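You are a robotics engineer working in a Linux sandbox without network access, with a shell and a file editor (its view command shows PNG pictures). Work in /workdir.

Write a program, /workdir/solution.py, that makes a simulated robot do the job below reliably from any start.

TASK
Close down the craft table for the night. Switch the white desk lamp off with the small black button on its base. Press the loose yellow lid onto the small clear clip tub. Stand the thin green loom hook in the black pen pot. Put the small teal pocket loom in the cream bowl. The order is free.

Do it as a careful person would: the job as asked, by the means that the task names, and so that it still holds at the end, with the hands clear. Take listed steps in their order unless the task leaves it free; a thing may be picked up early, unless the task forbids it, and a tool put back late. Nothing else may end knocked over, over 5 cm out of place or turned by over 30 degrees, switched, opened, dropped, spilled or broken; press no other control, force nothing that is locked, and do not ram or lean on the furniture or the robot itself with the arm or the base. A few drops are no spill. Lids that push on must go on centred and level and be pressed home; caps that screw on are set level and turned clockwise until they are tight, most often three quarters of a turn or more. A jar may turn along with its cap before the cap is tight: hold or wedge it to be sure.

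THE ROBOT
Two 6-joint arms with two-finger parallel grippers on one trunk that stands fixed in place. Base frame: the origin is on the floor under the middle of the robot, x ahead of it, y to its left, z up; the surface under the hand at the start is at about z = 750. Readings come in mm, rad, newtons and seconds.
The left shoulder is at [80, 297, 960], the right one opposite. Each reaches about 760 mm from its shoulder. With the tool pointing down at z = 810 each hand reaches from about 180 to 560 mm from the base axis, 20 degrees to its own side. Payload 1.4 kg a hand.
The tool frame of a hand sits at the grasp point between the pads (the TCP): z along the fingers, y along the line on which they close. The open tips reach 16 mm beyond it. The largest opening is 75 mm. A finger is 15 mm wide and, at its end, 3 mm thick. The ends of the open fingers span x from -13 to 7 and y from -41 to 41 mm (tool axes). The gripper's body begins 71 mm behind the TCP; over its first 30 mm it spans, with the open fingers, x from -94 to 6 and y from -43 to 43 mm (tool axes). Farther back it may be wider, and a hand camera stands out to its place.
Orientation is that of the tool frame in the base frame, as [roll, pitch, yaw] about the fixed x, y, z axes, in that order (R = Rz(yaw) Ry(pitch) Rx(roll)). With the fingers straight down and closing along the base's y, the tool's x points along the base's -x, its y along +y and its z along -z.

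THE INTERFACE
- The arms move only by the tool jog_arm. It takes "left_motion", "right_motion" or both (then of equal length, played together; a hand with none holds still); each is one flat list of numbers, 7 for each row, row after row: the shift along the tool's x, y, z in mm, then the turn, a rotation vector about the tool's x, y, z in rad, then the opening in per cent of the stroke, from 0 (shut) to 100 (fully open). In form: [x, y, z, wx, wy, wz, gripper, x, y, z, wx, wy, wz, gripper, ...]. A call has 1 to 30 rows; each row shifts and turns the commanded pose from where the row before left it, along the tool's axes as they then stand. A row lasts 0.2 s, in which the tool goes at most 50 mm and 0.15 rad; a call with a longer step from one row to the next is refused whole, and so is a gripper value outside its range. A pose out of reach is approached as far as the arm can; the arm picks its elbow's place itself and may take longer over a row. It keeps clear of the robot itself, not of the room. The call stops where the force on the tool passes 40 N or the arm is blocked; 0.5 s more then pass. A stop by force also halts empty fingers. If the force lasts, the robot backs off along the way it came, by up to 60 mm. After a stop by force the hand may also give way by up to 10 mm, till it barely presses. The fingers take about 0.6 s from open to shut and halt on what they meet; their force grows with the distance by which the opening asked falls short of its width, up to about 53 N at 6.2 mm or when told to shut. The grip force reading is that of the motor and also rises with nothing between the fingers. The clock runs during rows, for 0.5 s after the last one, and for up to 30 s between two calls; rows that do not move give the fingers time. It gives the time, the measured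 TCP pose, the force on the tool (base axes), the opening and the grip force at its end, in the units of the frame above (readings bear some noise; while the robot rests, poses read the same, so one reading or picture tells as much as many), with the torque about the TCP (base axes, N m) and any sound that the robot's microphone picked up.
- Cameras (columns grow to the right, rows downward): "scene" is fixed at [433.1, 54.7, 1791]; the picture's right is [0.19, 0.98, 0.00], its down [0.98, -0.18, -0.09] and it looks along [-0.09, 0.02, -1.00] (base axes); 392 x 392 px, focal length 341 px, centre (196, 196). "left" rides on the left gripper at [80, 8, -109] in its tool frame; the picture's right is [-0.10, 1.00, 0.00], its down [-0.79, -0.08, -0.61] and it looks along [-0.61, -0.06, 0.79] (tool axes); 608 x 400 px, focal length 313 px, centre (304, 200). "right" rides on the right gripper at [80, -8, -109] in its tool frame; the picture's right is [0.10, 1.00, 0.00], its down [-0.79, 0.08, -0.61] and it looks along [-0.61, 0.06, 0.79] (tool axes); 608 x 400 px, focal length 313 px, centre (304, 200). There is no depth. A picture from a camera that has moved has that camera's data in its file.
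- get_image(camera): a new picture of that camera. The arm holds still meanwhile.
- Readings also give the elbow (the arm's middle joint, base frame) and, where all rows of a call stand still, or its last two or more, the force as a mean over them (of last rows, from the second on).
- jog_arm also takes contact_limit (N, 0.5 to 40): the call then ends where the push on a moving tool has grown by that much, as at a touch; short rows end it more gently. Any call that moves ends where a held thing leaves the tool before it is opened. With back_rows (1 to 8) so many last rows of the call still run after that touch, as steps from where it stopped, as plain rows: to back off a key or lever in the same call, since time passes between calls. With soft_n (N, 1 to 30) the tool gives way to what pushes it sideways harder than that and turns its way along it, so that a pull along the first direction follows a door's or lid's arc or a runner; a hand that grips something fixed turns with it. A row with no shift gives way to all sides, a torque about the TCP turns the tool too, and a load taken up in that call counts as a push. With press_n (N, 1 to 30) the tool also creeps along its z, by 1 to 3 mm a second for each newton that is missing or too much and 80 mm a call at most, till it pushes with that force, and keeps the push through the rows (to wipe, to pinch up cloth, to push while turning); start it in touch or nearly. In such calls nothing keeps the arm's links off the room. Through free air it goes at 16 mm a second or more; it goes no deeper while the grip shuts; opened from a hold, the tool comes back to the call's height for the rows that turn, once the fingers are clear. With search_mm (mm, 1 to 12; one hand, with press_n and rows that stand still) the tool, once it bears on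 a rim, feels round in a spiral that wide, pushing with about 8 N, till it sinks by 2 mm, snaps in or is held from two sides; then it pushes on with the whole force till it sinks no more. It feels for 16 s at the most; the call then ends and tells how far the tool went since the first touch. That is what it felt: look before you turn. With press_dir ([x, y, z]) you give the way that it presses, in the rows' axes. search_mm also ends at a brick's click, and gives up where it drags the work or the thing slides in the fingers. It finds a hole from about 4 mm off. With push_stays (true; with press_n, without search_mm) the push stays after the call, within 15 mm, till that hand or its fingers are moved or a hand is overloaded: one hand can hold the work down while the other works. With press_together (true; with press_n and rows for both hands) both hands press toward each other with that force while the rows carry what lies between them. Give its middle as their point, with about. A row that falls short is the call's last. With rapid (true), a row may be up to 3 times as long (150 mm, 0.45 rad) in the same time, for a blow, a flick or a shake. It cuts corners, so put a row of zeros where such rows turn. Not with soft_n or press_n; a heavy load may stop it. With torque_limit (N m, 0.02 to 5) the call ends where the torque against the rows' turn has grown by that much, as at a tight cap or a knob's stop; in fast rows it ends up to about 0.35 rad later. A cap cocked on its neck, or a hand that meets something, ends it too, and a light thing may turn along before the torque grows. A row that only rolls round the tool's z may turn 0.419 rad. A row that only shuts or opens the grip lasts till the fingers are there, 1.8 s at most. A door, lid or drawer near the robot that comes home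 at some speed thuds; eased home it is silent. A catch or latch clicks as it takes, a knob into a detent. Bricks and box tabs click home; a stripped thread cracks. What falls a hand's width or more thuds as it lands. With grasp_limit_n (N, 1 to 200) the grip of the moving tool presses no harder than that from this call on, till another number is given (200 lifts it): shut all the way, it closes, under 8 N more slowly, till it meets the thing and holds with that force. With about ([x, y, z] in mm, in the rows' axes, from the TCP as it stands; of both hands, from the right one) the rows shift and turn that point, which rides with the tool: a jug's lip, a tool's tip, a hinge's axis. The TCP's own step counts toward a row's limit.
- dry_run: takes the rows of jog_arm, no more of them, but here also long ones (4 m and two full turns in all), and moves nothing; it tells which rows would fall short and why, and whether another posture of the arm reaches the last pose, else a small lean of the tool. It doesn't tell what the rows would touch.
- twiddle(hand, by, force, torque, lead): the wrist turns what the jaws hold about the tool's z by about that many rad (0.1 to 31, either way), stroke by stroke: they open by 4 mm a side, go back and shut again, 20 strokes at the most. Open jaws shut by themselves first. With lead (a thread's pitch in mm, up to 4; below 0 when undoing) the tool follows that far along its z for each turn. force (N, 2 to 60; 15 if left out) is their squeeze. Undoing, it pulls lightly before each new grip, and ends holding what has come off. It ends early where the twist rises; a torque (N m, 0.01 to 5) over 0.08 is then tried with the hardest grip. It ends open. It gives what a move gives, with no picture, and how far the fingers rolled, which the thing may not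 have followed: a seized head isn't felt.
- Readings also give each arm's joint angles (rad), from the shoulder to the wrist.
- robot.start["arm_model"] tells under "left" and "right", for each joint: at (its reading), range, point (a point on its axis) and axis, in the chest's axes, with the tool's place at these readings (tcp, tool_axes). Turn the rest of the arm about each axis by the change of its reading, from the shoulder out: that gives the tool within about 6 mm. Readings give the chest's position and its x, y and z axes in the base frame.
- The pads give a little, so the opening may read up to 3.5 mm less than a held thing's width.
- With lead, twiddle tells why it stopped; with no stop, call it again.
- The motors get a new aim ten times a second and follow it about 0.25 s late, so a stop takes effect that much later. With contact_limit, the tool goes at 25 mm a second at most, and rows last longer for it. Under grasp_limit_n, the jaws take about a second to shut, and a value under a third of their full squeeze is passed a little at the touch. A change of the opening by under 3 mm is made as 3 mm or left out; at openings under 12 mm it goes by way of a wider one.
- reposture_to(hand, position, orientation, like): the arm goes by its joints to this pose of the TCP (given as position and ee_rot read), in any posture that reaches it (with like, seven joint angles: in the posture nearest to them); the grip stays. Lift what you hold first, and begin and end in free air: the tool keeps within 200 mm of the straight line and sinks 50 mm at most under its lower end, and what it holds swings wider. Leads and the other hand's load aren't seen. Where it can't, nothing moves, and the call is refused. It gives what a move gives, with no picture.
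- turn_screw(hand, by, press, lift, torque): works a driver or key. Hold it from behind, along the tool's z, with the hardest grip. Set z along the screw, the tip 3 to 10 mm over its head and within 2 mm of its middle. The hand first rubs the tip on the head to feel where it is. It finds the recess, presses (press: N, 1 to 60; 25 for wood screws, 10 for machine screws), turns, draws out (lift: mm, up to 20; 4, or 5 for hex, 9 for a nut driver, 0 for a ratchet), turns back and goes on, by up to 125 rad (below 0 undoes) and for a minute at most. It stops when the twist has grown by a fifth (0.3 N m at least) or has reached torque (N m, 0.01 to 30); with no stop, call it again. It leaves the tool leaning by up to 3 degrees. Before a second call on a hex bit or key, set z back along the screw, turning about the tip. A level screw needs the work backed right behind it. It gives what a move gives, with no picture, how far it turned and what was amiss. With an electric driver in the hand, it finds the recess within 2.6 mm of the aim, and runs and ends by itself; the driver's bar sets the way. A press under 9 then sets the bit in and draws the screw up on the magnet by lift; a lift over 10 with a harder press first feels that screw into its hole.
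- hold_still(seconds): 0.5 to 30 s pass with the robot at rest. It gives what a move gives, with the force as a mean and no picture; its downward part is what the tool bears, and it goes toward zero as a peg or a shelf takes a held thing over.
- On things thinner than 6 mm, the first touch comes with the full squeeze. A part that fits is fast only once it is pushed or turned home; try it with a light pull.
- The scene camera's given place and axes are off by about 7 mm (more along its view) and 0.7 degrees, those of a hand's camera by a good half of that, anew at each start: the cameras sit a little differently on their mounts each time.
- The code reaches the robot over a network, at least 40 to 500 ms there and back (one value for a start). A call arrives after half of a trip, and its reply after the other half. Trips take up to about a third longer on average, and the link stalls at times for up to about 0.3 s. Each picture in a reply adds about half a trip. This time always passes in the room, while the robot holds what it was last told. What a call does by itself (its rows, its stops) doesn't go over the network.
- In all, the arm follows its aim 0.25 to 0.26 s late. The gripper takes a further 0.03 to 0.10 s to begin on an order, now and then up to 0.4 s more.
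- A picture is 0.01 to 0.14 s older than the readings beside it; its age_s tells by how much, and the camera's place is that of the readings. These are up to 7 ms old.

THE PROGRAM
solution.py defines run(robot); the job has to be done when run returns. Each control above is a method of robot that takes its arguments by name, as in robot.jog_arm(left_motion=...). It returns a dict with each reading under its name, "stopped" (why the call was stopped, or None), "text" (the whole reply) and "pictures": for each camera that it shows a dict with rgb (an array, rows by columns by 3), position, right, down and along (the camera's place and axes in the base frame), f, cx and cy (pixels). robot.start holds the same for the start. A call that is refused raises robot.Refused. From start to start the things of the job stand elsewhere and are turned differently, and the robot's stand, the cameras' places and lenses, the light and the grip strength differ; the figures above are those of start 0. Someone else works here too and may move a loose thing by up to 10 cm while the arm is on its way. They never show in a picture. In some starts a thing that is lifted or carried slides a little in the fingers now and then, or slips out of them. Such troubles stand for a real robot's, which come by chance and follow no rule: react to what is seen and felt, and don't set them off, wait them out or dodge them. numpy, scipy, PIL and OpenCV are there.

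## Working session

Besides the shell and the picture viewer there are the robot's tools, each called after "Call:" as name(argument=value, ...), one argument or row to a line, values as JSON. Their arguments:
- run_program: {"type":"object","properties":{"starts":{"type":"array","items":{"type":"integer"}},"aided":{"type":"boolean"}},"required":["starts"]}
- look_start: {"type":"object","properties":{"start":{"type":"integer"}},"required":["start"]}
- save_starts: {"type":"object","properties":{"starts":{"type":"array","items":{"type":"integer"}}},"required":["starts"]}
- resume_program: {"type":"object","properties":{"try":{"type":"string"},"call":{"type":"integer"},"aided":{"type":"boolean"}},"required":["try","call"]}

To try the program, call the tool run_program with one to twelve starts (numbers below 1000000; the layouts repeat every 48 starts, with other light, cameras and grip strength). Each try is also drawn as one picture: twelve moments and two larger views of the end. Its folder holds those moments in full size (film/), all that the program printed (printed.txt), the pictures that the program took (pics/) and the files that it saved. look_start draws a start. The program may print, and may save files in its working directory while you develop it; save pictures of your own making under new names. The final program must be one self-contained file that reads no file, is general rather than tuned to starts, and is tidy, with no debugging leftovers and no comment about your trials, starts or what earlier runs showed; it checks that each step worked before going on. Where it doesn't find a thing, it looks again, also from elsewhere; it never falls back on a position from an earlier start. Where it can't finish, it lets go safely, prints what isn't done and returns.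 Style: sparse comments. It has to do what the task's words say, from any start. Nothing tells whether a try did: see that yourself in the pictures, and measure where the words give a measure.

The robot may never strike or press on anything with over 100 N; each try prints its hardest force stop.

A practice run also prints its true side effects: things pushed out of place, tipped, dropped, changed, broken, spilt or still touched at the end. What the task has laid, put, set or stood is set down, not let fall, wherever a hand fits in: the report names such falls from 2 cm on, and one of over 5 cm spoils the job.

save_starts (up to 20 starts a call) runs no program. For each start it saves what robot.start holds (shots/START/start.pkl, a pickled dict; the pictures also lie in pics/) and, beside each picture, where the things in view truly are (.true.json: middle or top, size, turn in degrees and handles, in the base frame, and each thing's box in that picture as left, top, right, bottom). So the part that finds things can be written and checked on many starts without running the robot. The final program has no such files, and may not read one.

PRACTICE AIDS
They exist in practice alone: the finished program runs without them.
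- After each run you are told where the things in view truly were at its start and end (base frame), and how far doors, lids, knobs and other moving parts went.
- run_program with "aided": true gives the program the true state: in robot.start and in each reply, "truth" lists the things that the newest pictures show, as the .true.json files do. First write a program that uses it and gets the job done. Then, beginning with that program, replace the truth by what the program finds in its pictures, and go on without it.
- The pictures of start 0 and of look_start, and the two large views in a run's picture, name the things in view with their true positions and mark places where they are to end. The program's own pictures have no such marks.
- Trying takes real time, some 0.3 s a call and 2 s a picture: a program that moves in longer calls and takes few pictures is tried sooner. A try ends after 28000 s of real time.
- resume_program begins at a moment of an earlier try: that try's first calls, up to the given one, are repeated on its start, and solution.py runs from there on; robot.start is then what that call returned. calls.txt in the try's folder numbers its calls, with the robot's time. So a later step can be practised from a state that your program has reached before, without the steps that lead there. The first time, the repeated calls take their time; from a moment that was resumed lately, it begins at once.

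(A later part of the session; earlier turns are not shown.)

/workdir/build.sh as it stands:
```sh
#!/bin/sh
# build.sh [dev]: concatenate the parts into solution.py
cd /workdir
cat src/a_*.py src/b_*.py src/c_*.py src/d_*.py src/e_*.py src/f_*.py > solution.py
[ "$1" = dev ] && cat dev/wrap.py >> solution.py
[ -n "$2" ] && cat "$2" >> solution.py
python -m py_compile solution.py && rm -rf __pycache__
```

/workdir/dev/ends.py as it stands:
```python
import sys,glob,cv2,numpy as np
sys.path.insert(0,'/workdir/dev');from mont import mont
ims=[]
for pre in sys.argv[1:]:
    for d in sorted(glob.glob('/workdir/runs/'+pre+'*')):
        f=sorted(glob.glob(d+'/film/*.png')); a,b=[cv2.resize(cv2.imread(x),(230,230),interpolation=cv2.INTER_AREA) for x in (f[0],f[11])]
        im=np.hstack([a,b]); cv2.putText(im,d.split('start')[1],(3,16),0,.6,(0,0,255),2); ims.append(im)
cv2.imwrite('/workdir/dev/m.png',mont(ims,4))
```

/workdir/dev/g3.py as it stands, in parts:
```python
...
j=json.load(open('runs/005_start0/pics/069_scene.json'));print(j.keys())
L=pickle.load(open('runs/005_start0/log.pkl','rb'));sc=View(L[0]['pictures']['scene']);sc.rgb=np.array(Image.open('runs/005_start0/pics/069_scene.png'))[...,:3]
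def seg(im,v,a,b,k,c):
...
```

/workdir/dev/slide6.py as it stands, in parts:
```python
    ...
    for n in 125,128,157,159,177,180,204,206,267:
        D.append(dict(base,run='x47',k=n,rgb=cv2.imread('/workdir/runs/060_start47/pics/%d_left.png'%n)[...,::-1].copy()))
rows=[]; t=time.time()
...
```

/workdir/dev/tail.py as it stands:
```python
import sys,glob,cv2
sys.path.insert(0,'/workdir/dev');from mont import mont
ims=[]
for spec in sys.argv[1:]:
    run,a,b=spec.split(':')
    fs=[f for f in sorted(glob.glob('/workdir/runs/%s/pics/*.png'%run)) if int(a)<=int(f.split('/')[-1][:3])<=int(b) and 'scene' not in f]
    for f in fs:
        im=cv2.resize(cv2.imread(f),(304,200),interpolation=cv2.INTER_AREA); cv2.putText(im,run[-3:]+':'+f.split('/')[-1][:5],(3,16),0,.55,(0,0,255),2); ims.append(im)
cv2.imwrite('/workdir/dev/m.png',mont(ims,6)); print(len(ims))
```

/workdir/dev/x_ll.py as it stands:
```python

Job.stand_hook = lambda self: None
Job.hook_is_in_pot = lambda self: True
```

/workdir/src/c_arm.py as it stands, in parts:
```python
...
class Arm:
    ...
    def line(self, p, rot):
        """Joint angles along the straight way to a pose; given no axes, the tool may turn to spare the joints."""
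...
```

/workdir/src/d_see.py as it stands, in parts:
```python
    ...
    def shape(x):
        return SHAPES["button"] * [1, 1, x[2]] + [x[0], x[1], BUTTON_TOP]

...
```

View /workdir/dev/m.png

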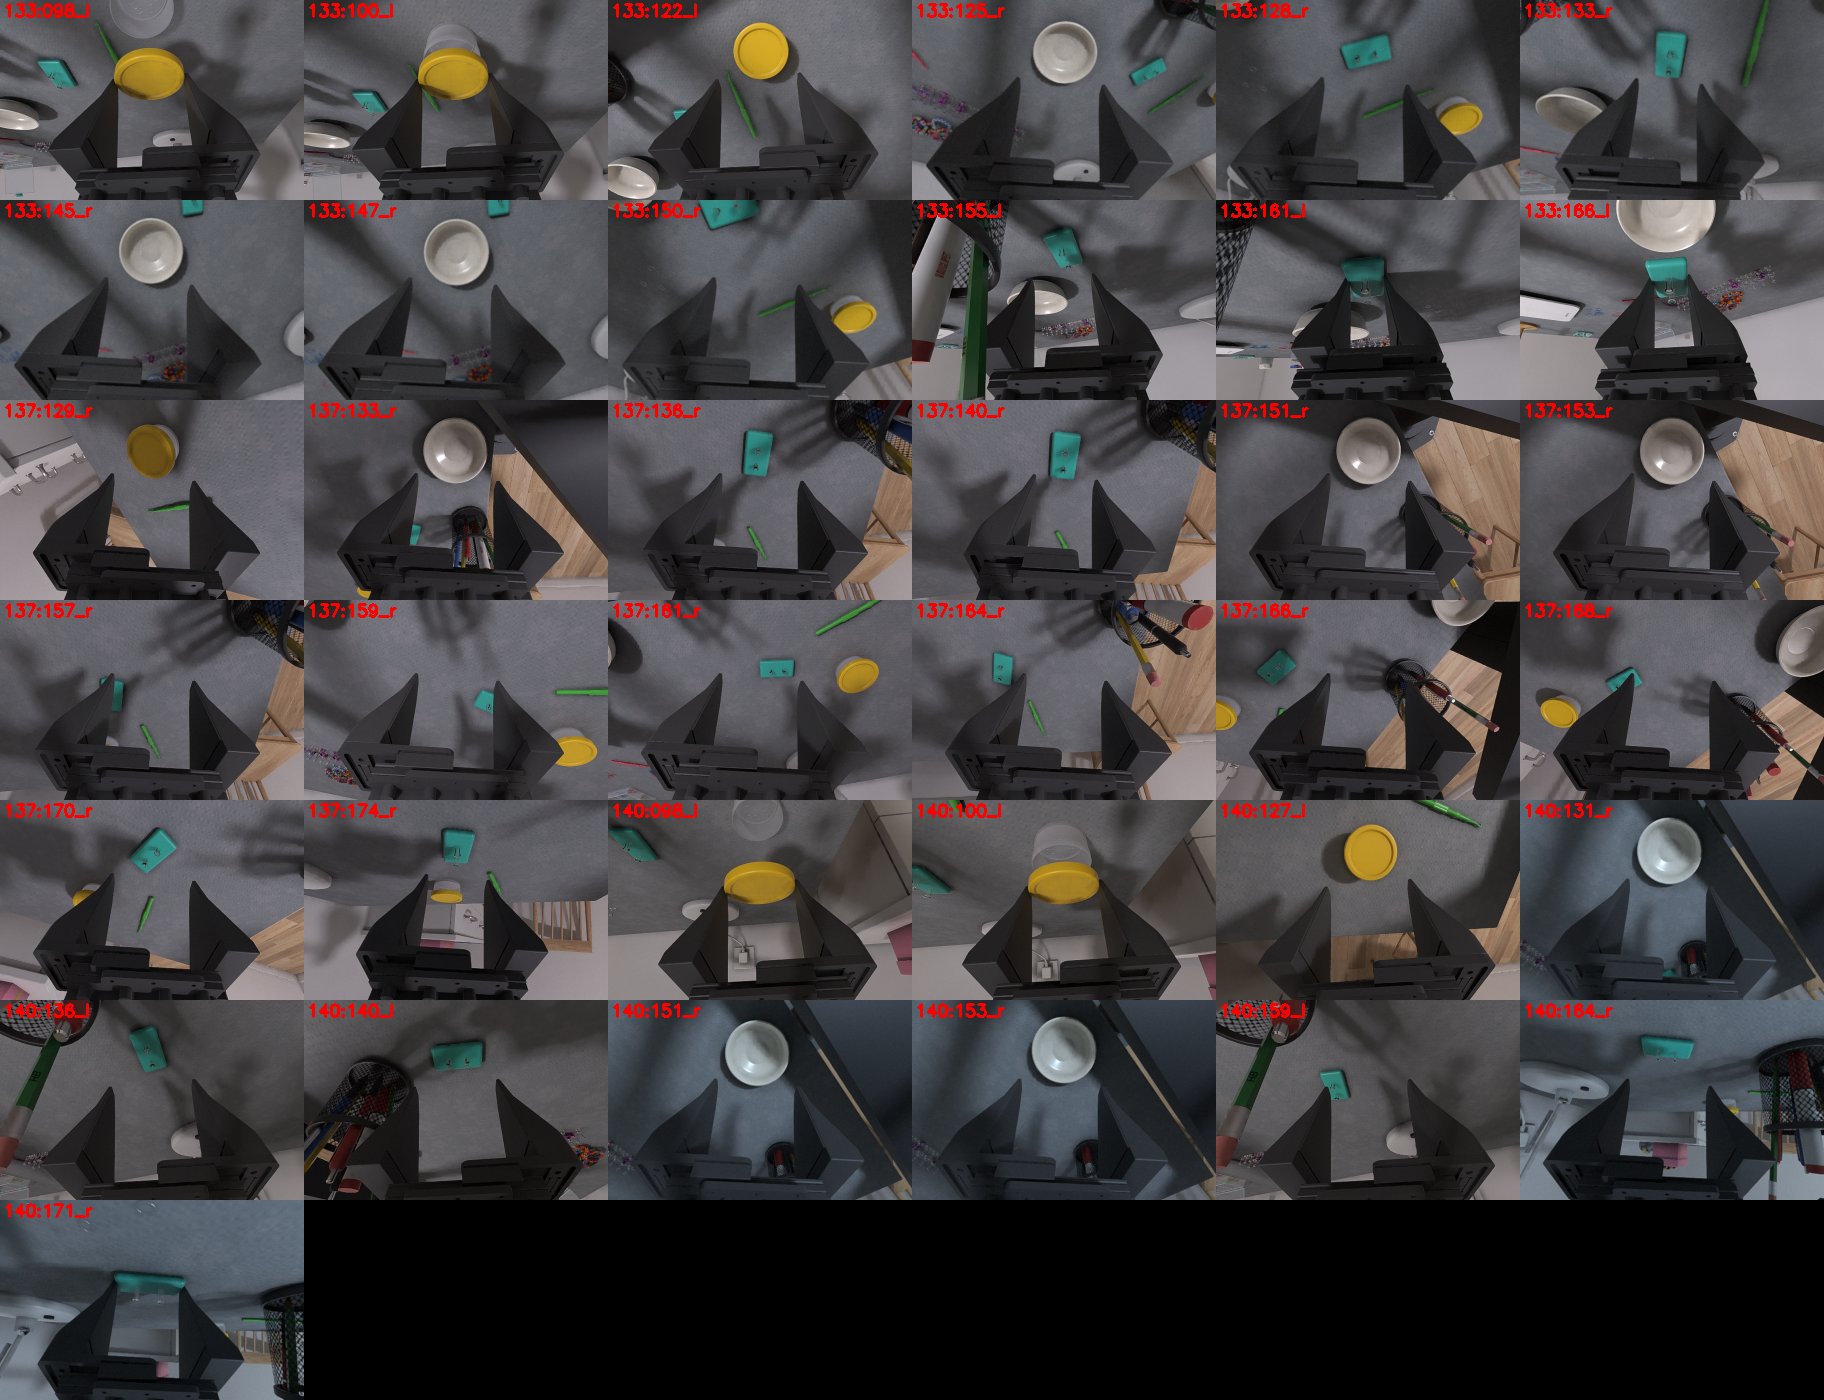

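Call:
run_program(
  starts=[144,145,146,147,148,149,150,151,152,153,154,155],
  aided=false,
)

```text
start 144: the program ran to its end; ended at 487 s after 223 calls; force stops 0; side effects: none; picture: runs/068_start144/film.png
truly, at the start (base frame, mm): desk lamp switch middle [720.0, 184.0, 772.0], slid to -0.0 (shut 0.0, open 2.0); clip tub middle [405.0, 211.0, 765.0], turned 87.0 degrees; spare loom hook middle [296.0, 222.0, 753.0], turned 163.0 degrees; pen pot top [231.0, 38.0, 754.0], turned -31.0 degrees; pocket loom middle [393.0, 111.0, 761.0], turned -169.0 degrees; sorting bowl top [374.0, -54.0, 757.0], turned 108.0 degrees; pencil middle [203.0, 22.0, 839.0], turned 31.0 degrees; pen middle [232.0, 9.0, 825.0], turned 89.0 degrees; pen middle [255.0, 23.0, 825.0], turned 151.0 degrees; pencil middle [259.0, 54.0, 839.0], turned -150.0 degrees; pen middle [232.0, 66.0, 825.0], turned -95.0 degrees; marker pen middle [218.0, 48.0, 821.0], turned 75.0 degrees; pen pot middle [231.0, 38.0, 799.0], turned -31.0 degrees; sorting bowl middle [374.0, -54.0, 769.0], turned 108.0 degrees; lid middle [540.0, 250.0, 755.0], turned -90.0 degrees
truly, at the end (base frame, mm): desk lamp switch middle [720.0, 184.0, 772.0], slid to -0.0 (shut 0.0, open 2.0); clip tub middle [406.0, 211.0, 765.0], turned 87.0 degrees; spare loom hook middle [241.0, 24.0, 813.0], turned 133.0 degrees; pen pot top [231.0, 38.0, 754.0], turned -31.0 degrees; pocket loom middle [374.0, -55.0, 776.0], turned 60.0 degrees; sorting bowl top [374.0, -55.0, 757.0], turned 109.0 degrees; kitchen scale middle [300.0, -550.0, 759.0], turned -90.0 degrees; lid middle [406.0, 211.0, 778.0], turned -118.0 degrees; kitchen scale tare button middle [214.0, -605.0, 769.0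], slid to -0.0 (shut 0.0, open 2.0); pen middle [232.0, 66.0, 825.0], turned -95.0 degrees; pencil middle [259.0, 54.0, 839.0], turned -150.0 degrees; loose blue loom band middle [444.0, -521.0, 751.0]; loose blue loom band middle [465.0, -500.0, 751.0]; marker pen middle [217.0, 50.0, 821.0], turned 75.0 degrees; loom hook middle [538.0, -342.0, 753.0], turned 48.0 degrees; pencil middle [203.0, 22.0, 839.0], turned 31.0 degrees
truly, parts that move: desk lamp switch slides from 0 (shut) to 2 (open) mm: -0 at the start, -0 to 1.3 on the way, -0 at the end; kitchen scale tare button slides from 0 (shut) to 2 (open) mm: -0 at the start, -0 to -0 on the way, -0 at the end
All done.

start 145: the program ran to its end; ended at 403 s after 215 calls; force stops 0; side effects: none; picture: runs/068_start145/film.png
truly, at the start (base frame, mm): desk lamp switch middle [720.0, 133.0, 772.0], slid to -0.0 (shut 0.0, open 2.0); clip tub middle [432.0, 327.0, 765.0], turned 140.0 degrees; spare loom hook middle [244.0, 306.0, 753.0], turned -166.0 degrees; pen pot top [358.0, -38.0, 754.0], turned -1.0 degrees; pocket loom middle [369.0, 69.0, 761.0], turned -33.0 degrees; sorting bowl top [336.0, -151.0, 757.0], turned 92.0 degrees; pencil middle [342.0, -66.0, 839.0], turned 62.0 degrees; pen middle [345.0, -13.0, 825.0], turned -65.0 degrees; pencil middle [374.0, -10.0, 839.0], turned -120.0 degrees; marker pen middle [341.0, -36.0, 821.0], turned 106.0 degrees; pen middle [373.0, -62.0, 825.0], turned 119.0 degrees; pen middle [386.0, -39.0, 825.0], turned -179.0 degrees; pen pot middle [358.0, -38.0, 799.0], turned -1.0 degrees; sorting bowl middle [336.0, -151.0, 769.0], turned 92.0 degrees; lid middle [540.0, 200.0, 755.0], turned -90.0 degrees; desk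 lamp middle [714.0, 219.0, 978.0], turned -143.0 degrees
truly, at the end (base frame, mm): desk lamp switch middle [720.0, 133.0, 772.0], slid to -0.0 (shut 0.0, open 2.0); spare loom hook middle [377.0, -46.0, 814.0], turned 154.0 degrees; pen pot top [358.0, -38.0, 754.0], turned -1.0 degrees; pocket loom middle [336.0, -153.0, 775.0], turned -60.0 degrees; sorting bowl top [336.0, -152.0, 757.0], turned 94.0 degrees; lid middle [429.0, 327.0, 778.0], turned -97.0 degrees; sorting bowl middle [336.0, -152.0, 769.0], turned 94.0 degrees; kitchen scale middle [300.0, -600.0, 759.0], turned -90.0 degrees; pencil middle [342.0, -66.0, 839.0], turned 62.0 degrees; pen middle [373.0, -62.0, 825.0], turned 119.0 degrees; loom hook middle [538.0, -392.0, 753.0], turned 48.0 degrees; kitchen scale tare button middle [214.0, -655.0, 769.0], slid to -0.0 (shut 0.0, open 2.0); marker pen middle [341.0, -36.0, 821.0], turned 106.0 degrees; pen middle [386.0, -39.0, 825.0], turned -176.0 degrees; pen middle [345.0, -13.0, 825.0], turned -65.0 degrees; pen pot middle [358.0, -38.0, 799.0], turned -1.0 degrees
truly, parts that move: desk lamp switch slides from 0 (shut) to 2 (open) mm: -0 at the start, -0 to 1 on the way, -0 at the end; kitchen scale tare button slides from 0 (shut) to 2 (open) mm: -0 at the start, -0 to -0 on the way, -0 at the end
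Setback: the loom is not in the fingers as it should be.
All done.

start 146: the program ran to its end; ended at 314 s after 176 calls; force stops 0; side effects: none; picture: runs/068_start146/film.png
truly, at the start (base frame, mm): desk lamp switch middle [770.0, 134.0, 772.0], slid to -0.0 (shut 0.0, open 2.0); clip tub middle [477.0, 178.0, 765.0], turned -171.0 degrees; spare loom hook middle [355.0, 303.0, 753.0], turned -95.0 degrees; pen pot top [341.0, 30.0, 754.0], turned 90.0 degrees; pocket loom middle [358.0, 128.0, 761.0], turned -53.0 degrees; sorting bowl top [382.0, -152.0, 757.0], turned -18.0 degrees; pen middle [316.0, 16.0, 825.0], turned 26.0 degrees; pencil middle [313.0, 46.0, 839.0], turned -29.0 degrees; pencil middle [369.0, 15.0, 839.0], turned 153.0 degrees; marker pen middle [339.0, 13.0, 821.0], turned -163.0 degrees; pen middle [342.0, 58.0, 825.0], turned -88.0 degrees; pen middle [365.0, 46.0, 825.0], turned -150.0 degrees; pen pot middle [341.0, 30.0, 799.0], turned 90.0 degrees; sorting bowl middle [382.0, -152.0, 769.0], turned -18.0 degrees; lid middle [590.0, 200.0, 755.0], turned -90.0 degrees
truly, at the end (base frame, mm): desk lamp switch middle [770.0, 134.0, 772.0], slid to -0.0 (shut 0.0, open 2.0); spare loom hook middle [342.0, 34.0, 817.0], turned 79.0 degrees; pen pot top [341.0, 30.0, 754.0], turned 90.0 degrees; pocket loom middle [383.0, -153.0, 776.0], turned -45.0 degrees; sorting bowl top [381.0, -151.0, 757.0], turned -17.0 degrees; sorting bowl middle [381.0, -151.0, 769.0], turned -17.0 degrees; kitchen scale middle [350.0, -600.0, 759.0], turned -90.0 degrees; pencil middle [313.0, 46.0, 839.0], turned -29.0 degrees; pen middle [342.0, 58.0, 825.0], turned -88.0 degrees; lid middle [479.0, 177.0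, 778.0], turned -124.0 degrees; kitchen scale tare button middle [264.0, -655.0, 769.0], slid to -0.0 (shut 0.0, open 2.0); pen middle [365.0, 46.0, 825.0], turned -150.0 degrees; pen middle [316.0, 16.0, 825.0], turned 26.0 degrees; pencil middle [369.0, 15.0, 839.0], turned 153.0 degrees; marker pen middle [339.0, 13.0, 821.0], turned -166.0 degrees; pen pot middle [341.0, 30.0, 799.0], turned 90.0 degrees
truly, parts that move: desk lamp switch slides from 0 (shut) to 2 (open) mm: -0 at the start, -0 to 1.1 on the way, -0 at the end; band drawer slides from 0 (shut) to 280 (open) mm: 0 at the start, 0 to 0 on the way, 0 at the end; kitchen scale tare button slides from 0 (shut) to 2 (open) mm: -0 at the start, -0 to -0 on the way, -0 at the end
All done.

start 147: the program ran to its end; ended at 444 s after 212 calls; force stops 0; side effects: none; picture: runs/068_start147/film.png
truly, at the start (base frame, mm): desk lamp switch middle [720.0, 33.0, 772.0], slid to -0.0 (shut 0.0, open 2.0); clip tub middle [330.0, 194.0, 765.0], turned 122.0 degrees; spare loom hook middle [206.0, 19.0, 753.0], turned 91.0 degrees; pen pot top [326.0, 14.0, 754.0], turned -135.0 degrees; pocket loom middle [458.0, 22.0, 761.0], turned -9.0 degrees; sorting bowl top [249.0, -147.0, 757.0], turned -148.0 degrees; pencil middle [335.0, -17.0, 839.0], turned 106.0 degrees; pen middle [305.0, -5.0, 825.0], turned 47.0 degrees; pen middle [353.0, 6.0, 825.0], turned 161.0 degrees; pencil middle [317.0, 45.0, 839.0], turned -73.0 degrees; pen middle [298.0, 20.0, 825.0], turned -15.0 degrees; sorting bowl middle [249.0, -147.0, 769.0], turned -148.0 degrees; marker pen middle [339.0, 24.0, 821.0], turned -28.0 degrees; C-clip middle [337.0, 206.0, 755.0], turned -49.0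 degrees; C-clip middle [323.0, 205.0, 755.0], turned 71.0 degrees; C-clip middle [344.0, 194.0, 755.0], turned -143.0 degrees
truly, at the end (base frame, mm): desk lamp switch middle [720.0, 33.0, 772.0], slid to -0.0 (shut 0.0, open 2.0); spare loom hook middle [329.0, 9.0, 806.0], turned -169.0 degrees; pen pot top [326.0, 14.0, 754.0], turned -135.0 degrees; pocket loom middle [249.0, -146.0, 776.0], turned 30.0 degrees; sorting bowl top [249.0, -147.0, 757.0], turned -148.0 degrees; lid middle [331.0, 193.0, 778.0], turned -102.0 degrees; sorting bowl middle [249.0, -147.0, 769.0], turned -148.0 degrees; pencil middle [317.0, 45.0, 839.0], turned -73.0 degrees; pen middle [298.0, 20.0, 825.0], turned -15.0 degrees; pencil middle [334.0, -17.0, 839.0], turned 106.0 degrees; marker pen middle [339.0, 25.0, 822.0], turned -65.0 degrees; loom hook middle [538.0, -492.0, 753.0], turned 48.0 degrees; pen middle [305.0, -5.0, 825.0], turned 47.0 degrees; pen middle [353.0, 6.0, 825.0], turned 161.0 degrees; kitchen scale middle [300.0, -700.0, 759.0], turned -90.0 degrees; pen pot middle [326.0, 14.0, 799.0], turned -135.0 degrees
truly, parts that move: desk lamp switch slides from 0 (shut) to 2 (open) mm: -0 at the start, -0 to 0.7 on the way, -0 at the end
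Setback: the loom has been moved.
All done.

start 148: the program ran to its end; ended at 408 s after 227 calls; force stops 0; side effects: none; picture: runs/068_start148/film.png
truly, at the start (base frame, mm): desk lamp switch middle [768.0, 392.0, 772.0], slid to -0.0 (shut 0.0, open 2.0); clip tub middle [551.0, 231.0, 765.0], turned 44.0 degrees; spare loom hook middle [308.0, 131.0, 753.0], turned 169.0 degrees; pen pot top [537.0, -105.0, 754.0], turned -163.0 degrees; pocket loom middle [623.0, 165.0, 761.0], turned -132.0 degrees; sorting bowl top [716.0, -25.0, 757.0], turned -46.0 degrees; pen middle [515.0, -86.0, 825.0], turned -44.0 degrees; pen middle [510.0, -112.0, 825.0], turned 18.0 degrees; pencil middle [530.0, -136.0, 839.0], turned 77.0 degrees; pencil middle [544.0, -74.0, 839.0], turned -101.0 degrees; marker pen middle [553.0, -102.0, 821.0], turned -57.0 degrees; pen pot middle [537.0, -105.0, 799.0], turned -163.0 degrees; pen middle [557.0, -125.0, 825.0], turned 132.0 degrees; lid middle [594.0, 311.0, 755.0], turned -45.0 degrees
truly, at the end (base frame, mm): spare loom hook middle [544.0, -93.0, 810.0], turned -145.0 degrees; pen pot top [537.0, -105.0, 754.0], turned -163.0 degrees; pocket loom middle [713.0, -24.0, 776.0], turned 151.0 degrees; sorting bowl top [713.0, -24.0, 757.0], turned -46.0 degrees; pencil middle [530.0, -136.0, 839.0], turned 77.0 degrees; lid middle [553.0, 232.0, 778.0], turned -70.0 degrees; pen middle [510.0, -112.0, 825.0], turned 19.0 degrees; pen middle [515.0, -86.0, 825.0], turned -44.0 degrees; box lid middle [360.0, 757.0, 957.0], turned -37.0 degrees; pen middle [557.0, -125.0, 825.0], turned 132.0 degrees; gift box middle [360.0, 757.0, 908.0], turned -37.0 degrees; marker pen middle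 [553.0, -102.0, 821.0], turned -57.0 degrees; pen pot middle [537.0, -105.0, 799.0], turned -163.0 degrees; pencil middle [544.0, -74.0, 839.0], turned -101.0 degrees
truly, parts that move: desk lamp switch slides from 0 (shut) to 2 (open) mm: -0 at the start, -0 to 0.2 on the way, -0 at the end; band drawer slides from 0 (shut) to 280 (open) mm: 0 at the start, 0 to 0 on the way, 0 at the end
Setback: the loom cannot be brought to its place as it is held.
All done.

start 149: the program ran to its end; ended at 376 s after 201 calls; force stops 0; side effects: none; picture: runs/068_start149/film.png
truly, at the start (base frame, mm): desk lamp switch middle [720.0, 133.0, 772.0], slid to -0.0 (shut 0.0, open 2.0); clip tub middle [461.0, 95.0, 765.0], turned 127.0 degrees; spare loom hook middle [251.0, 245.0, 753.0], turned 74.0 degrees; pen pot top [297.0, -16.0, 754.0], turned -55.0 degrees; pocket loom middle [371.0, 126.0, 761.0], turned -58.0 degrees; sorting bowl top [363.0, -209.0, 757.0], turned 27.0 degrees; pencil middle [265.0, -20.0, 839.0], turned 8.0 degrees; pen middle [286.0, -43.0, 825.0], turned 65.0 degrees; pencil middle [329.0, -13.0, 839.0], turned -174.0 degrees; pen middle [313.0, -39.0, 825.0], turned 127.0 degrees; pen middle [309.0, 9.0, 825.0], turned -119.0 degrees; marker pen middle [289.0, -1.0, 821.0], turned 52.0 degrees; pen pot middle [297.0, -16.0, 799.0], turned -55.0 degrees; sorting bowl middle [363.0, -209.0, 769.0], turned 27.0 degrees; lid middle [540.0, 200.0, 755.0], turned -90.0 degrees
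truly, at the end (base frame, mm): desk lamp switch middle [720.0, 133.0, 772.0], slid to -0.0 (shut 0.0, open 2.0); clip tub middle [459.0, 93.0, 765.0], turned 126.0 degrees; spare loom hook middle [299.0, -25.0, 809.0], turned 85.0 degrees; pen pot top [297.0, -16.0, 754.0], turned -55.0 degrees; pocket loom middle [363.0, -210.0, 776.0], turned -45.0 degrees; sorting bowl top [363.0, -210.0, 757.0], turned 27.0 degrees; sorting bowl middle [363.0, -210.0, 769.0], turned 27.0 degrees; kitchen scale middle [300.0, -600.0, 759.0], turned -90.0 degrees; pen middle [286.0, -43.0, 825.0], turned 65.0 degrees; kitchen scale tare button middle [214.0, -655.0, 769.0], slid to -0.0 (shut 0.0, open 2.0); pen middle [313.0, -39.0, 825.0], turned 129.0 degrees; loom hook middle [538.0, -392.0, 753.0], turned 48.0 degrees; pencil middle [265.0, -20.0, 839.0], turned 8.0 degrees; pencil middle [329.0, -13.0, 839.0], turned -174.0 degrees; pen middle [309.0, 9.0, 825.0], turned -118.0 degrees; lid middle [459.0, 93.0, 778.0], turned -133.0 degrees
truly, parts that move: desk lamp switch slides from 0 (shut) to 2 (open) mm: -0 at the start, -0 to 0.6 on the way, -0 at the end; kitchen scale tare button slides from 0 (shut) to 2 (open) mm: -0 at the start, -0 to -0 on the way, -0 at the end
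All done.

start 150: the program ran to its end; ended at 352 s after 187 calls; force stops 0; side effects: none; picture: runs/068_start150/film.png
truly, at the start (base frame, mm): desk lamp switch middle [720.0, 84.0, 772.0], slid to -0.0 (shut 0.0, open 2.0); clip tub middle [350.0, 110.0, 765.0], turned -24.0 degrees; spare loom hook middle [240.0, 103.0, 753.0], turned 51.0 degrees; pen pot top [226.0, -80.0, 754.0], turned -151.0 degrees; pocket loom middle [485.0, 19.0, 761.0], turned -46.0 degrees; sorting bowl top [418.0, -199.0, 757.0], turned 135.0 degrees; pencil middle [226.0, -48.0, 839.0], turned -88.0 degrees; pencil middle [226.0, -112.0, 839.0], turned 90.0 degrees; pen middle [250.0, -95.0, 825.0], turned 145.0 degrees; marker pen middle [242.0, -74.0, 821.0], turned -44.0 degrees; pen middle [201.0, -66.0, 825.0], turned -31.0 degrees; pen middle [201.0, -93.0, 825.0], turned 31.0 degrees; pen pot middle [226.0, -80.0, 799.0], turned -151.0 degrees; C-clip middle [338.0, 115.0, 755.0], turned -142.0 degrees; C-clip middle [348.0, 123.0, 755.0], turned 43.0 degrees; C-clip middle [339.0, 102.0, 755.0], turned 72.0 degrees
truly, at the end (base frame, mm): spare loom hook middle [229.0, -67.0, 810.0], turned -139.0 degrees; pocket loom middle [419.0, -202.0, 776.0], turned -60.0 degrees; sorting bowl top [418.0, -200.0, 757.0], turned 136.0 degrees; pencil middle [226.0, -112.0, 839.0], turned 90.0 degrees; pen middle [201.0, -93.0, 825.0], turned 31.0 degrees; sorting bowl middle [418.0, -200.0, 769.0], turned 136.0 degrees; marker pen middle [242.0, -74.0, 821.0], turned -44.0 degrees; lid middle [348.0, 110.0, 778.0], turned -130.0 degrees; pen middle [201.0, -66.0, 825.0], turned -31.0 degrees; pen pot middle [226.0, -80.0, 799.0], turned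 -151.0 degrees; pencil middle [226.0, -48.0, 839.0], turned -88.0 degrees; kitchen scale middle [300.0, -650.0, 759.0], turned -90.0 degrees; loom hook middle [538.0, -442.0, 753.0], turned 48.0 degrees
truly, parts that move: desk lamp switch slides from 0 (shut) to 2 (open) mm: -0 at the start, -0 to 0.2 on the way, -0 at the end
All done.

start 151: the program ran to its end; ended at 375 s after 176 calls; force stops 0; side effects: none; picture: runs/068_start151/film.png
truly, at the start (base frame, mm): clip tub middle [658.0, -60.0, 765.0], turned -131.0 degrees; spare loom hook middle [450.0, -30.0, 753.0], turned -36.0 degrees; pen pot top [255.0, -108.0, 754.0], turned -134.0 degrees; pocket loom middle [542.0, -155.0, 761.0], turned 88.0 degrees; sorting bowl top [396.0, -91.0, 757.0], turned -137.0 degrees; pencil middle [264.0, -139.0, 839.0], turned 107.0 degrees; pen middle [235.0, -128.0, 825.0], turned 48.0 degrees; pen middle [282.0, -116.0, 825.0], turned 162.0 degrees; pencil middle [246.0, -78.0, 839.0], turned -72.0 degrees; marker pen middle [268.0, -98.0, 821.0], turned -28.0 degrees; pen middle [227.0, -102.0, 825.0], turned -14.0 degrees; pen pot middle [255.0, -108.0, 799.0], turned -134.0 degrees; sorting bowl middle [396.0, -91.0, 769.0], turned -137.0 degrees; band drawer middle [404.0, -150.0, 651.0], slid to 0.0 (shut 0.0, open 280.0); loom hook middle [245.0, -587.0, 753.0], turned 3.0 degrees; peg loom middle [444.0, -561.0, 761.0], turned 36.0 degrees
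truly, at the end (base frame, mm): desk lamp switch middle [745.0, -344.0, 772.0], slid to -0.0 (shut 0.0, open 2.0); clip tub middle [656.0, -63.0, 765.0], turned -130.0 degrees; spare loom hook middle [258.0, -113.0, 806.0], turned -168.0 degrees; pen pot top [255.0, -108.0, 754.0], turned -134.0 degrees; pocket loom middle [397.0, -90.0, 775.0], turned 45.0 degrees; sorting bowl top [396.0, -90.0, 757.0], turned -136.0 degrees; pencil middle [264.0, -139.0, 839.0], turned 107.0 degrees; pen middle [235.0, -128.0, 825.0], turned 48.0 degrees; pen middle [282.0, -116.0, 825.0], turned 162.0 degrees; pen middle [227.0, -102.0, 825.0], turned -14.0 degrees; marker pen middle [268.0, -97.0, 822.0], turned -65.0 degrees; pencil middle [246.0, -78.0, 839.0], turned -72.0 degrees; pen pot middle [255.0, -108.0, 799.0], turned -134.0 degrees; loom hook middle [245.0, -587.0, 753.0], turned 3.0 degrees; blue band on the pegs middle [357.0, -627.0, 767.0]; peg loom middle [444.0, -561.0, 761.0], turned 36.0 degrees
truly, parts that move: band drawer slides from 0 (shut) to 280 (open) mm: 0 at the start, 0 to 0 on the way, 0 at the end; desk lamp switch slides from 0 (shut) to 2 (open) mm: -0 at the start, -0 to 1.2 on the way, -0 at the end
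All done.

start 152: the program ran to its end; ended at 391 s after 200 calls; force stops 0; side effects: none; picture: runs/068_start152/film.png
truly, at the start (base frame, mm): desk lamp switch middle [770.0, -117.0, 772.0], slid to -0.0 (shut 0.0, open 2.0); clip tub middle [505.0, 114.0, 765.0], turned 59.0 degrees; spare loom hook middle [329.0, -16.0, 753.0], turned 4.0 degrees; pen pot top [256.0, -162.0, 754.0], turned -141.0 degrees; pocket loom middle [441.0, -195.0, 761.0], turned -116.0 degrees; sorting bowl top [364.0, -438.0, 757.0], turned -104.0 degrees; pencil middle [261.0, -194.0, 839.0], turned 100.0 degrees; pen middle [282.0, -173.0, 825.0], turned 155.0 degrees; pen middle [233.0, -179.0, 825.0], turned 41.0 degrees; pencil middle [251.0, -131.0, 839.0], turned -79.0 degrees; marker pen middle [270.0, -153.0, 821.0], turned -35.0 degrees; pen middle [229.0, -153.0, 825.0], turned -21.0 degrees; pen pot middle [256.0, -162.0, 799.0], turned -141.0 degrees; sorting bowl middle [364.0, -438.0, 769.0], turned -104.0 degrees; band drawer middle [392.0, -220.0, 651.0], slid to 0.0 (shut 0.0, open 280.0); lid middle [590.0, -50.0, 755.0], turned -90.0 degrees
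truly, at the end (base frame, mm): spare loom hook middle [258.0, -167.0, 806.0], turned -175.0 degrees; pocket loom middle [364.0, -438.0, 776.0], turned -180.0 degrees; sorting bowl top [364.0, -438.0, 757.0], turned -104.0 degrees; pencil middle [261.0, -194.0, 839.0], turned 100.0 degrees; pen middle [233.0, -179.0, 825.0], turned 41.0 degrees; pen middle [282.0, -173.0, 825.0], turned 154.0 degrees; sorting bowl middle [364.0, -438.0, 769.0], turned -104.0 degrees; pen middle [229.0, -153.0, 825.0], turned -21.0 degrees; marker pen middle [270.0, -152.0, 822.0], turned -72.0 degrees; pencil middle [251.0, -131.0, 839.0], turned -79.0 degrees; pen pot middle [256.0, -162.0, 799.0], turned -141.0 degrees; lid middle [505.0, 114.0, 778.0], turned -74.0 degrees
truly, parts that move: desk lamp switch slides from 0 (shut) to 2 (open) mm: -0 at the start, -0 to 1.4 on the way, -0 at the end; band drawer slides from 0 (shut) to 280 (open) mm: 0 at the start, 0 to 0 on the way, 0 at the end
All done.

start 153: the program ran to its end; ended at 402 s after 186 calls; force stops 0; side effects: none; picture: runs/068_start153/film.png
truly, at the start (base frame, mm): desk lamp switch middle [670.0, 133.0, 772.0], slid to -0.0 (shut 0.0, open 2.0); clip tub middle [294.0, 331.0, 765.0], turned 9.0 degrees; spare loom hook middle [242.0, 212.0, 753.0], turned -162.0 degrees; pen pot top [239.0, 80.0, 754.0], turned 20.0 degrees; pocket loom middle [339.0, 63.0, 761.0], turned 82.0 degrees; sorting bowl top [342.0, -204.0, 757.0], turned 134.0 degrees; pencil middle [234.0, 48.0, 839.0], turned 82.0 degrees; pen middle [262.0, 62.0, 825.0], turned 140.0 degrees; pen middle [266.0, 88.0, 825.0], turned -158.0 degrees; pencil middle [245.0, 111.0, 839.0], turned -99.0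 degrees; marker pen middle [223.0, 76.0, 821.0], turned 126.0 degrees; pen middle [218.0, 99.0, 825.0], turned -44.0 degrees; pen pot middle [239.0, 80.0, 799.0], turned 20.0 degrees; C-clip middle [303.0, 320.0, 755.0], turned -162.0 degrees; C-clip middle [289.0, 318.0, 755.0], turned 104.0 degrees; C-clip middle [307.0, 333.0, 755.0], turned -42.0 degrees
truly, at the end (base frame, mm): clip tub middle [295.0, 331.0, 765.0], turned 9.0 degrees; spare loom hook middle [253.0, 80.0, 811.0], turned 157.0 degrees; pen pot top [239.0, 80.0, 754.0], turned 20.0 degrees; pocket loom middle [342.0, -204.0, 776.0], turned 30.0 degrees; sorting bowl top [342.0, -204.0, 757.0], turned 134.0 degrees; lid middle [295.0, 331.0, 778.0], turned -42.0 degrees; pencil middle [245.0, 111.0, 839.0], turned -99.0 degrees; sorting bowl middle [342.0, -204.0, 769.0], turned 134.0 degrees; pen middle [218.0, 99.0, 825.0], turned -44.0 degrees; pen middle [266.0, 89.0, 825.0], turned -156.0 degrees; kitchen scale middle [250.0, -600.0, 759.0], turned -90.0 degrees; marker pen middle [223.0, 76.0, 821.0], turned 126.0 degrees; loom hook middle [488.0, -392.0, 753.0], turned 48.0 degrees; pen middle [262.0, 62.0, 825.0], turned 140.0 degrees; pen pot middle [239.0, 80.0, 799.0], turned 20.0 degrees; pencil middle [234.0, 48.0, 839.0], turned 82.0 degrees
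truly, parts that move: desk lamp switch slides from 0 (shut) to 2 (open) mm: -0 at the start, -0 to 0.9 on the way, -0 at the end
All done.

start 154: the program ran to its end; ended at 371 s after 193 calls; force stops 0; side effects: none; picture: runs/068_start154/film.png
truly, at the start (base frame, mm): desk lamp switch middle [720.0, 133.0, 772.0], slid to -0.0 (shut 0.0, open 2.0); clip tub middle [477.0, 306.0, 765.0], turned -83.0 degrees; spare loom hook middle [272.0, 263.0, 753.0], turned 138.0 degrees; pen pot top [344.0, 92.0, 754.0], turned 82.0 degrees; pocket loom middle [468.0, 72.0, 761.0], turned 87.0 degrees; sorting bowl top [404.0, -154.0, 757.0], turned 87.0 degrees; pen middle [318.0, 82.0, 825.0], turned 18.0 degrees; pencil middle [369.0, 73.0, 839.0], turned 144.0 degrees; pencil middle [319.0, 112.0, 839.0], turned -37.0 degrees; marker pen middle [339.0, 76.0, 821.0], turned -172.0 degrees; pen middle [349.0, 120.0, 825.0], turned -96.0 degrees; pen middle [370.0, 104.0, 825.0], turned -158.0 degrees; pen pot middle [344.0, 92.0, 799.0], turned 82.0 degrees; sorting bowl middle [404.0, -154.0, 769.0], turned 87.0 degrees; lid middle [540.0, 200.0, 755.0], turned -90.0 degrees
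truly, at the end (base frame, mm): desk lamp switch middle [720.0, 133.0, 772.0], slid to -0.0 (shut 0.0, open 2.0); spare loom hook middle [352.0, 81.0, 810.0], turned 100.0 degrees; pen pot top [344.0, 92.0, 754.0], turned 82.0 degrees; pocket loom middle [404.0, -154.0, 776.0], turned 15.0 degrees; sorting bowl top [404.0, -154.0, 757.0], turned 87.0 degrees; pencil middle [319.0, 112.0, 839.0], turned -37.0 degrees; pen middle [349.0, 120.0, 825.0], turned -96.0 degrees; lid middle [480.0, 305.0, 778.0], turned -79.0 degrees; pen middle [370.0, 104.0, 825.0], turned -158.0 degrees; pen middle [318.0, 82.0, 825.0], turned 18.0 degrees; kitchen scale middle [300.0, -600.0, 759.0], turned -90.0 degrees; sorting bowl middle [404.0, -154.0, 769.0], turned 87.0 degrees; marker pen middle [339.0, 76.0, 821.0], turned -172.0 degrees; pencil middle [369.0, 73.0, 839.0], turned 144.0 degrees; pen pot middle [344.0, 92.0, 799.0], turned 82.0 degrees; loom hook middle [538.0, -392.0, 753.0], turned 48.0 degrees
truly, parts that move: desk lamp switch slides from 0 (shut) to 2 (open) mm: -0 at the start, -0 to 0.1 on the way, -0 at the end
All done.

start 155: the program ran to its end; ended at 376 s after 199 calls; force stops 0; side effects: none; picture: runs/068_start155/film.png
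truly, at the start (base frame, mm): desk lamp switch middle [720.0, 133.0, 772.0], slid to -0.0 (shut 0.0, open 2.0); clip tub middle [447.0, 286.0, 765.0], turned -25.0 degrees; spare loom hook middle [269.0, 200.0, 753.0], turned 161.0 degrees; pocket loom middle [441.0, 89.0, 761.0], turned 141.0 degrees; sorting bowl top [340.0, -189.0, 757.0], turned -62.0 degrees; pencil middle [237.0, 57.0, 839.0], turned 39.0 degrees; pen middle [265.0, 49.0, 825.0], turned 94.0 degrees; pencil middle [287.0, 97.0, 839.0], turned -139.0 degrees; marker pen middle [277.0, 69.0, 821.0], turned -95.0 degrees; pen middle [257.0, 105.0, 825.0], turned -82.0 degrees; pen middle [236.0, 88.0, 825.0], turned -20.0 degrees; pen pot middle [262.0, 77.0, 799.0], turned 158.0 degrees; sorting bowl middle [340.0, -189.0, 769.0], turned -62.0 degrees; lid middle [540.0, 200.0, 755.0], turned -90.0 degrees
truly, at the end (base frame, mm): desk lamp switch middle [720.0, 133.0, 772.0], slid to -0.0 (shut 0.0, open 2.0); clip tub middle [448.0, 286.0, 765.0], turned -24.0 degrees; spare loom hook middle [275.0, 82.0, 810.0], turned 175.0 degrees; pen pot top [262.0, 77.0, 754.0], turned 158.0 degrees; pocket loom middle [340.0, -189.0, 776.0], turned 121.0 degrees; sorting bowl top [340.0, -189.0, 757.0], turned -62.0 degrees; sorting bowl middle [340.0, -189.0, 769.0], turned -62.0 degrees; lid middle [448.0, 286.0, 778.0], turned -91.0 degrees; pen middle [257.0, 105.0, 825.0], turned -82.0 degrees; pencil middle [287.0, 97.0, 839.0], turned -139.0 degrees; pen middle [236.0, 88.0, 825.0], turned -20.0 degrees; kitchen scale middle [300.0, -600.0, 759.0], turned -90.0 degrees; pencil middle [237.0, 57.0, 839.0], turned 39.0 degrees; marker pen middle [277.0, 69.0, 821.0], turned -95.0 degrees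; pen pot middle [262.0, 77.0, 799.0], turned 158.0 degrees; pen middle [265.0, 49.0, 825.0], turned 94.0 degrees
truly, parts that move: desk lamp switch slides from 0 (shut) to 2 (open) mm: -0 at the start, -0 to 0.8 on the way, -0 at the end
All done.
```

```bash
cd /workdir && export OPENBLAS_NUM_THREADS=1 && python dev/ends.py 068 && cp dev/m.png dev/m1.png && ls runs/068_start148/pics | grep png | tr '\n' ' ' | sed 's/_left.png/l/g;s/_right.png/r/g;s/_scene.png/s/g'; python dev/tail.py 068_start148:125:200; python - <<'E'
import cv2,numpy as np
a=cv2.imread('/workdir/dev/m1.png');b=cv2.imread('/workdir/dev/m.png')
w=max(a.shape[1],b.shape[1]); f=lambda x:np.pad(x,((0,0),(0,w-x.shape[1]),(0,0)))
cv2.imwrite('/workdir/dev/m.png',np.vstack([f(a),f(b)]))
E
```

```text
000l 000r 000s 004l 007l 009l 012l 014l 017l 019l 023r 025r 028r 030r 033r 035r 038r 040r 043r 045r 049s 053l 057l 073s 077l 080l 083l 089l 093l 095l 121l 123l 125l 129l 135l 139l 152l 154l 156l 160l 174l 178l 191l 195r 197r 201l 205r 229r 233r 246l 260r 18
```

View /workdir/dev/m.png

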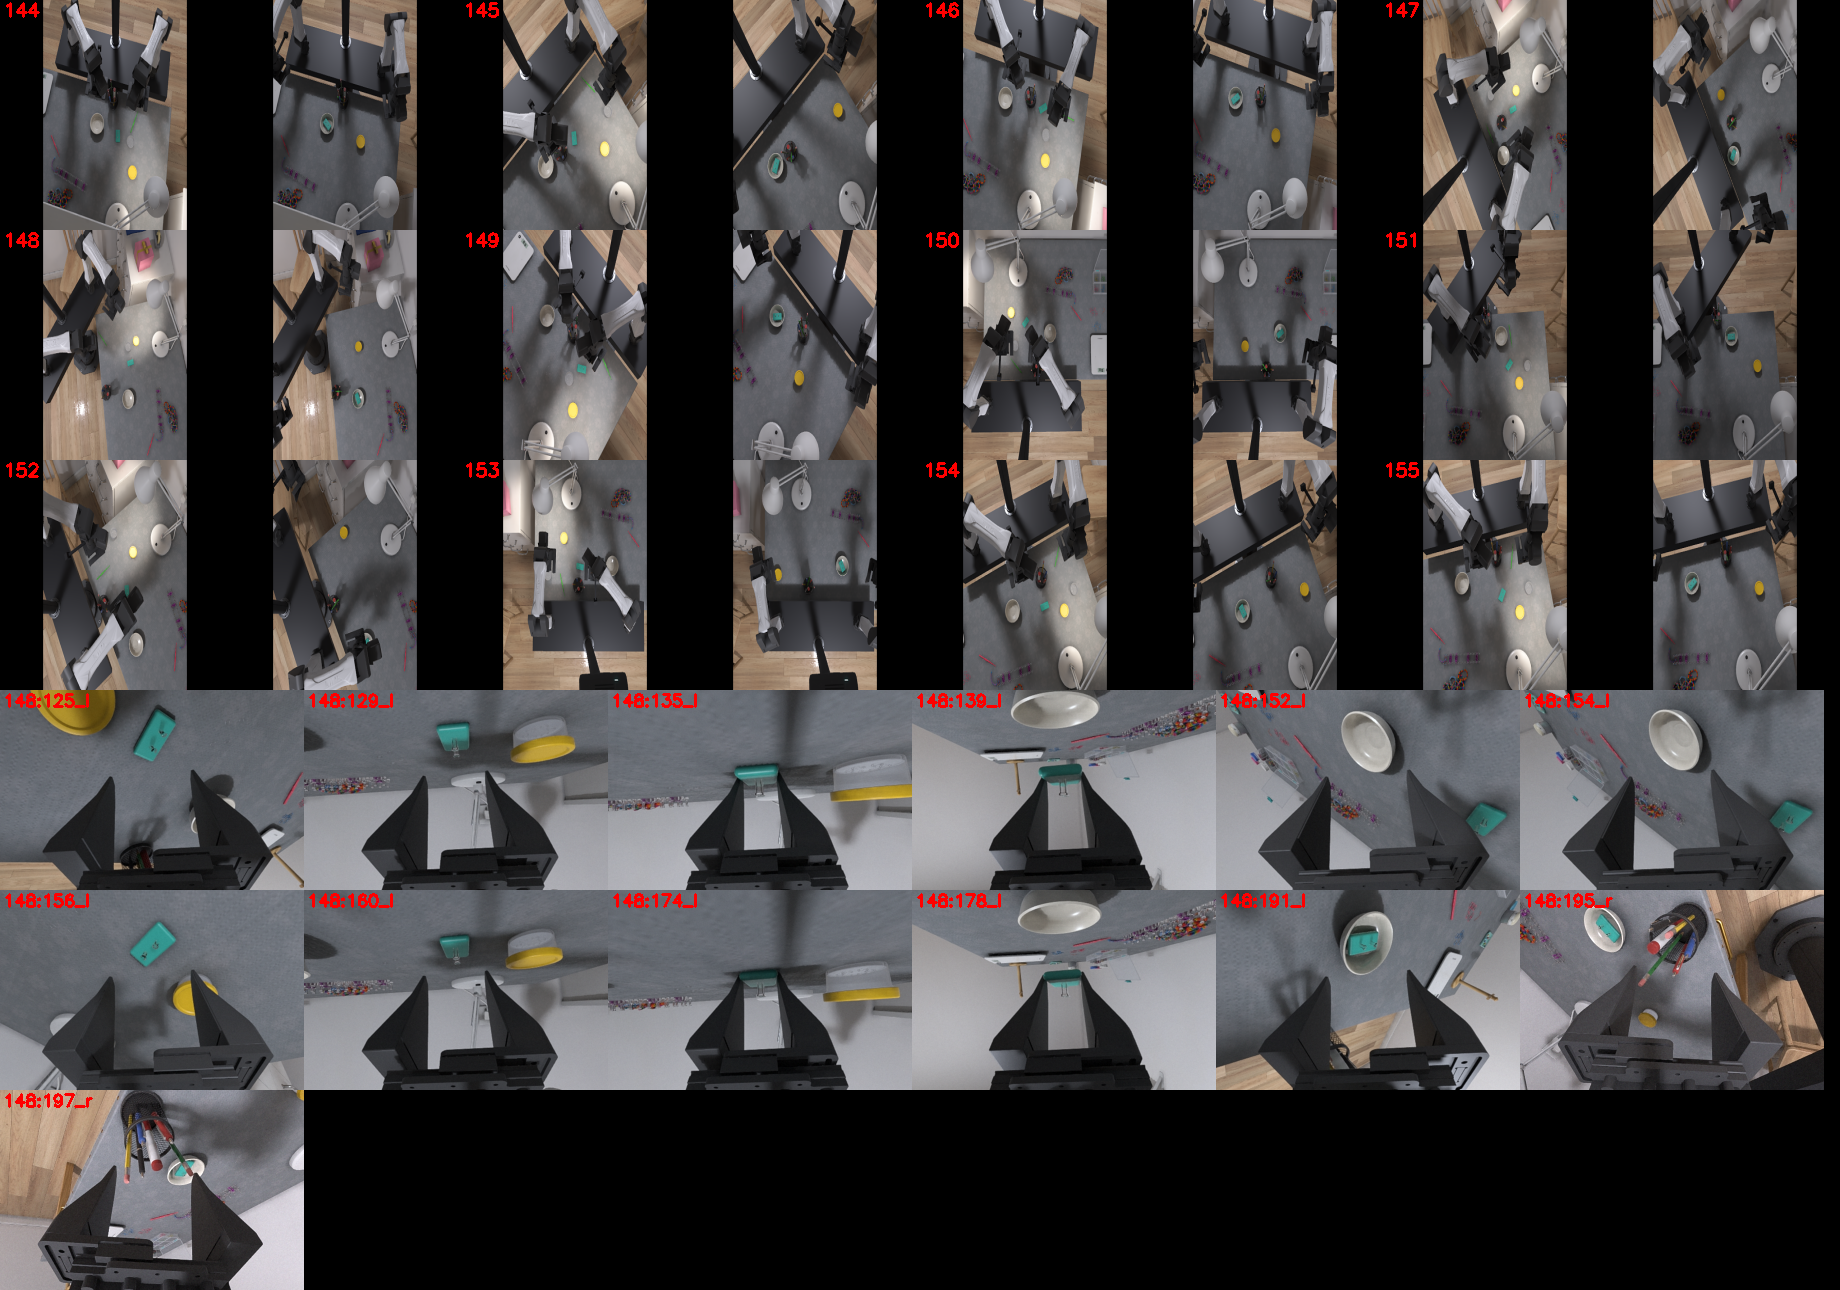

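```bash
cd /workdir && python - <<'E'
import cv2,numpy as np
ims=[]
for n in 135,139,174,178:
    im=cv2.imread('/workdir/runs/068_start148/pics/%03d_left.png'%n)[125:225,225:375]
    im=cv2.resize(im,None,fx=3,fy=3,interpolation=cv2.INTER_CUBIC)
    for y in range(0,300,30): cv2.line(im,(0,y),(12,y),(0,0,255),1); cv2.line(im,(438,y),(450,y),(0,0,255),1)
    cv2.putText(im,str(n),(20,20),0,.6,(0,0,255),2); ims.append(im)
cv2.imwrite('/workdir/dev/m.png',np.hstack(ims))
E
```

```text
(no output)
```

View /workdir/dev/m.png

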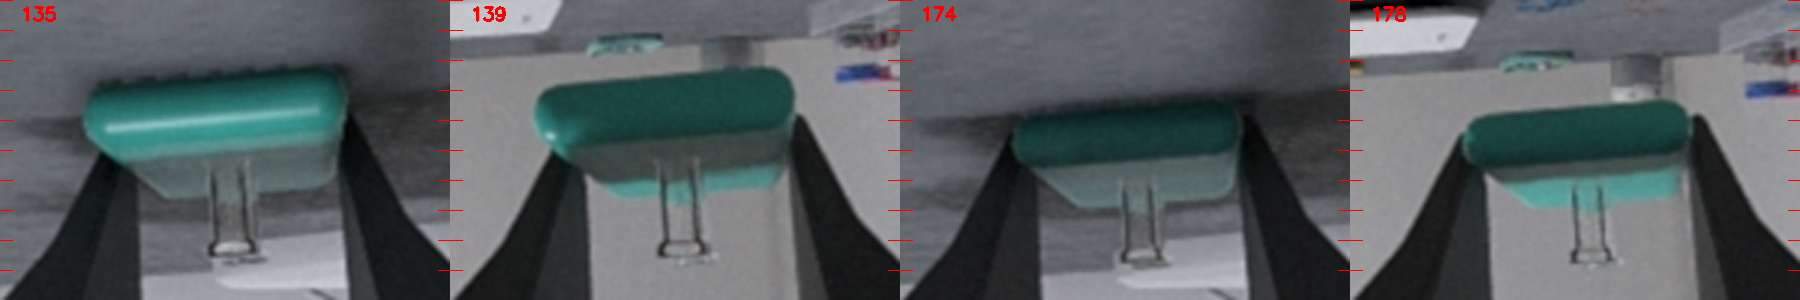

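```bash
cd /workdir && ./build.sh dev dev/x_ll.py
```

```text
(no output)
```

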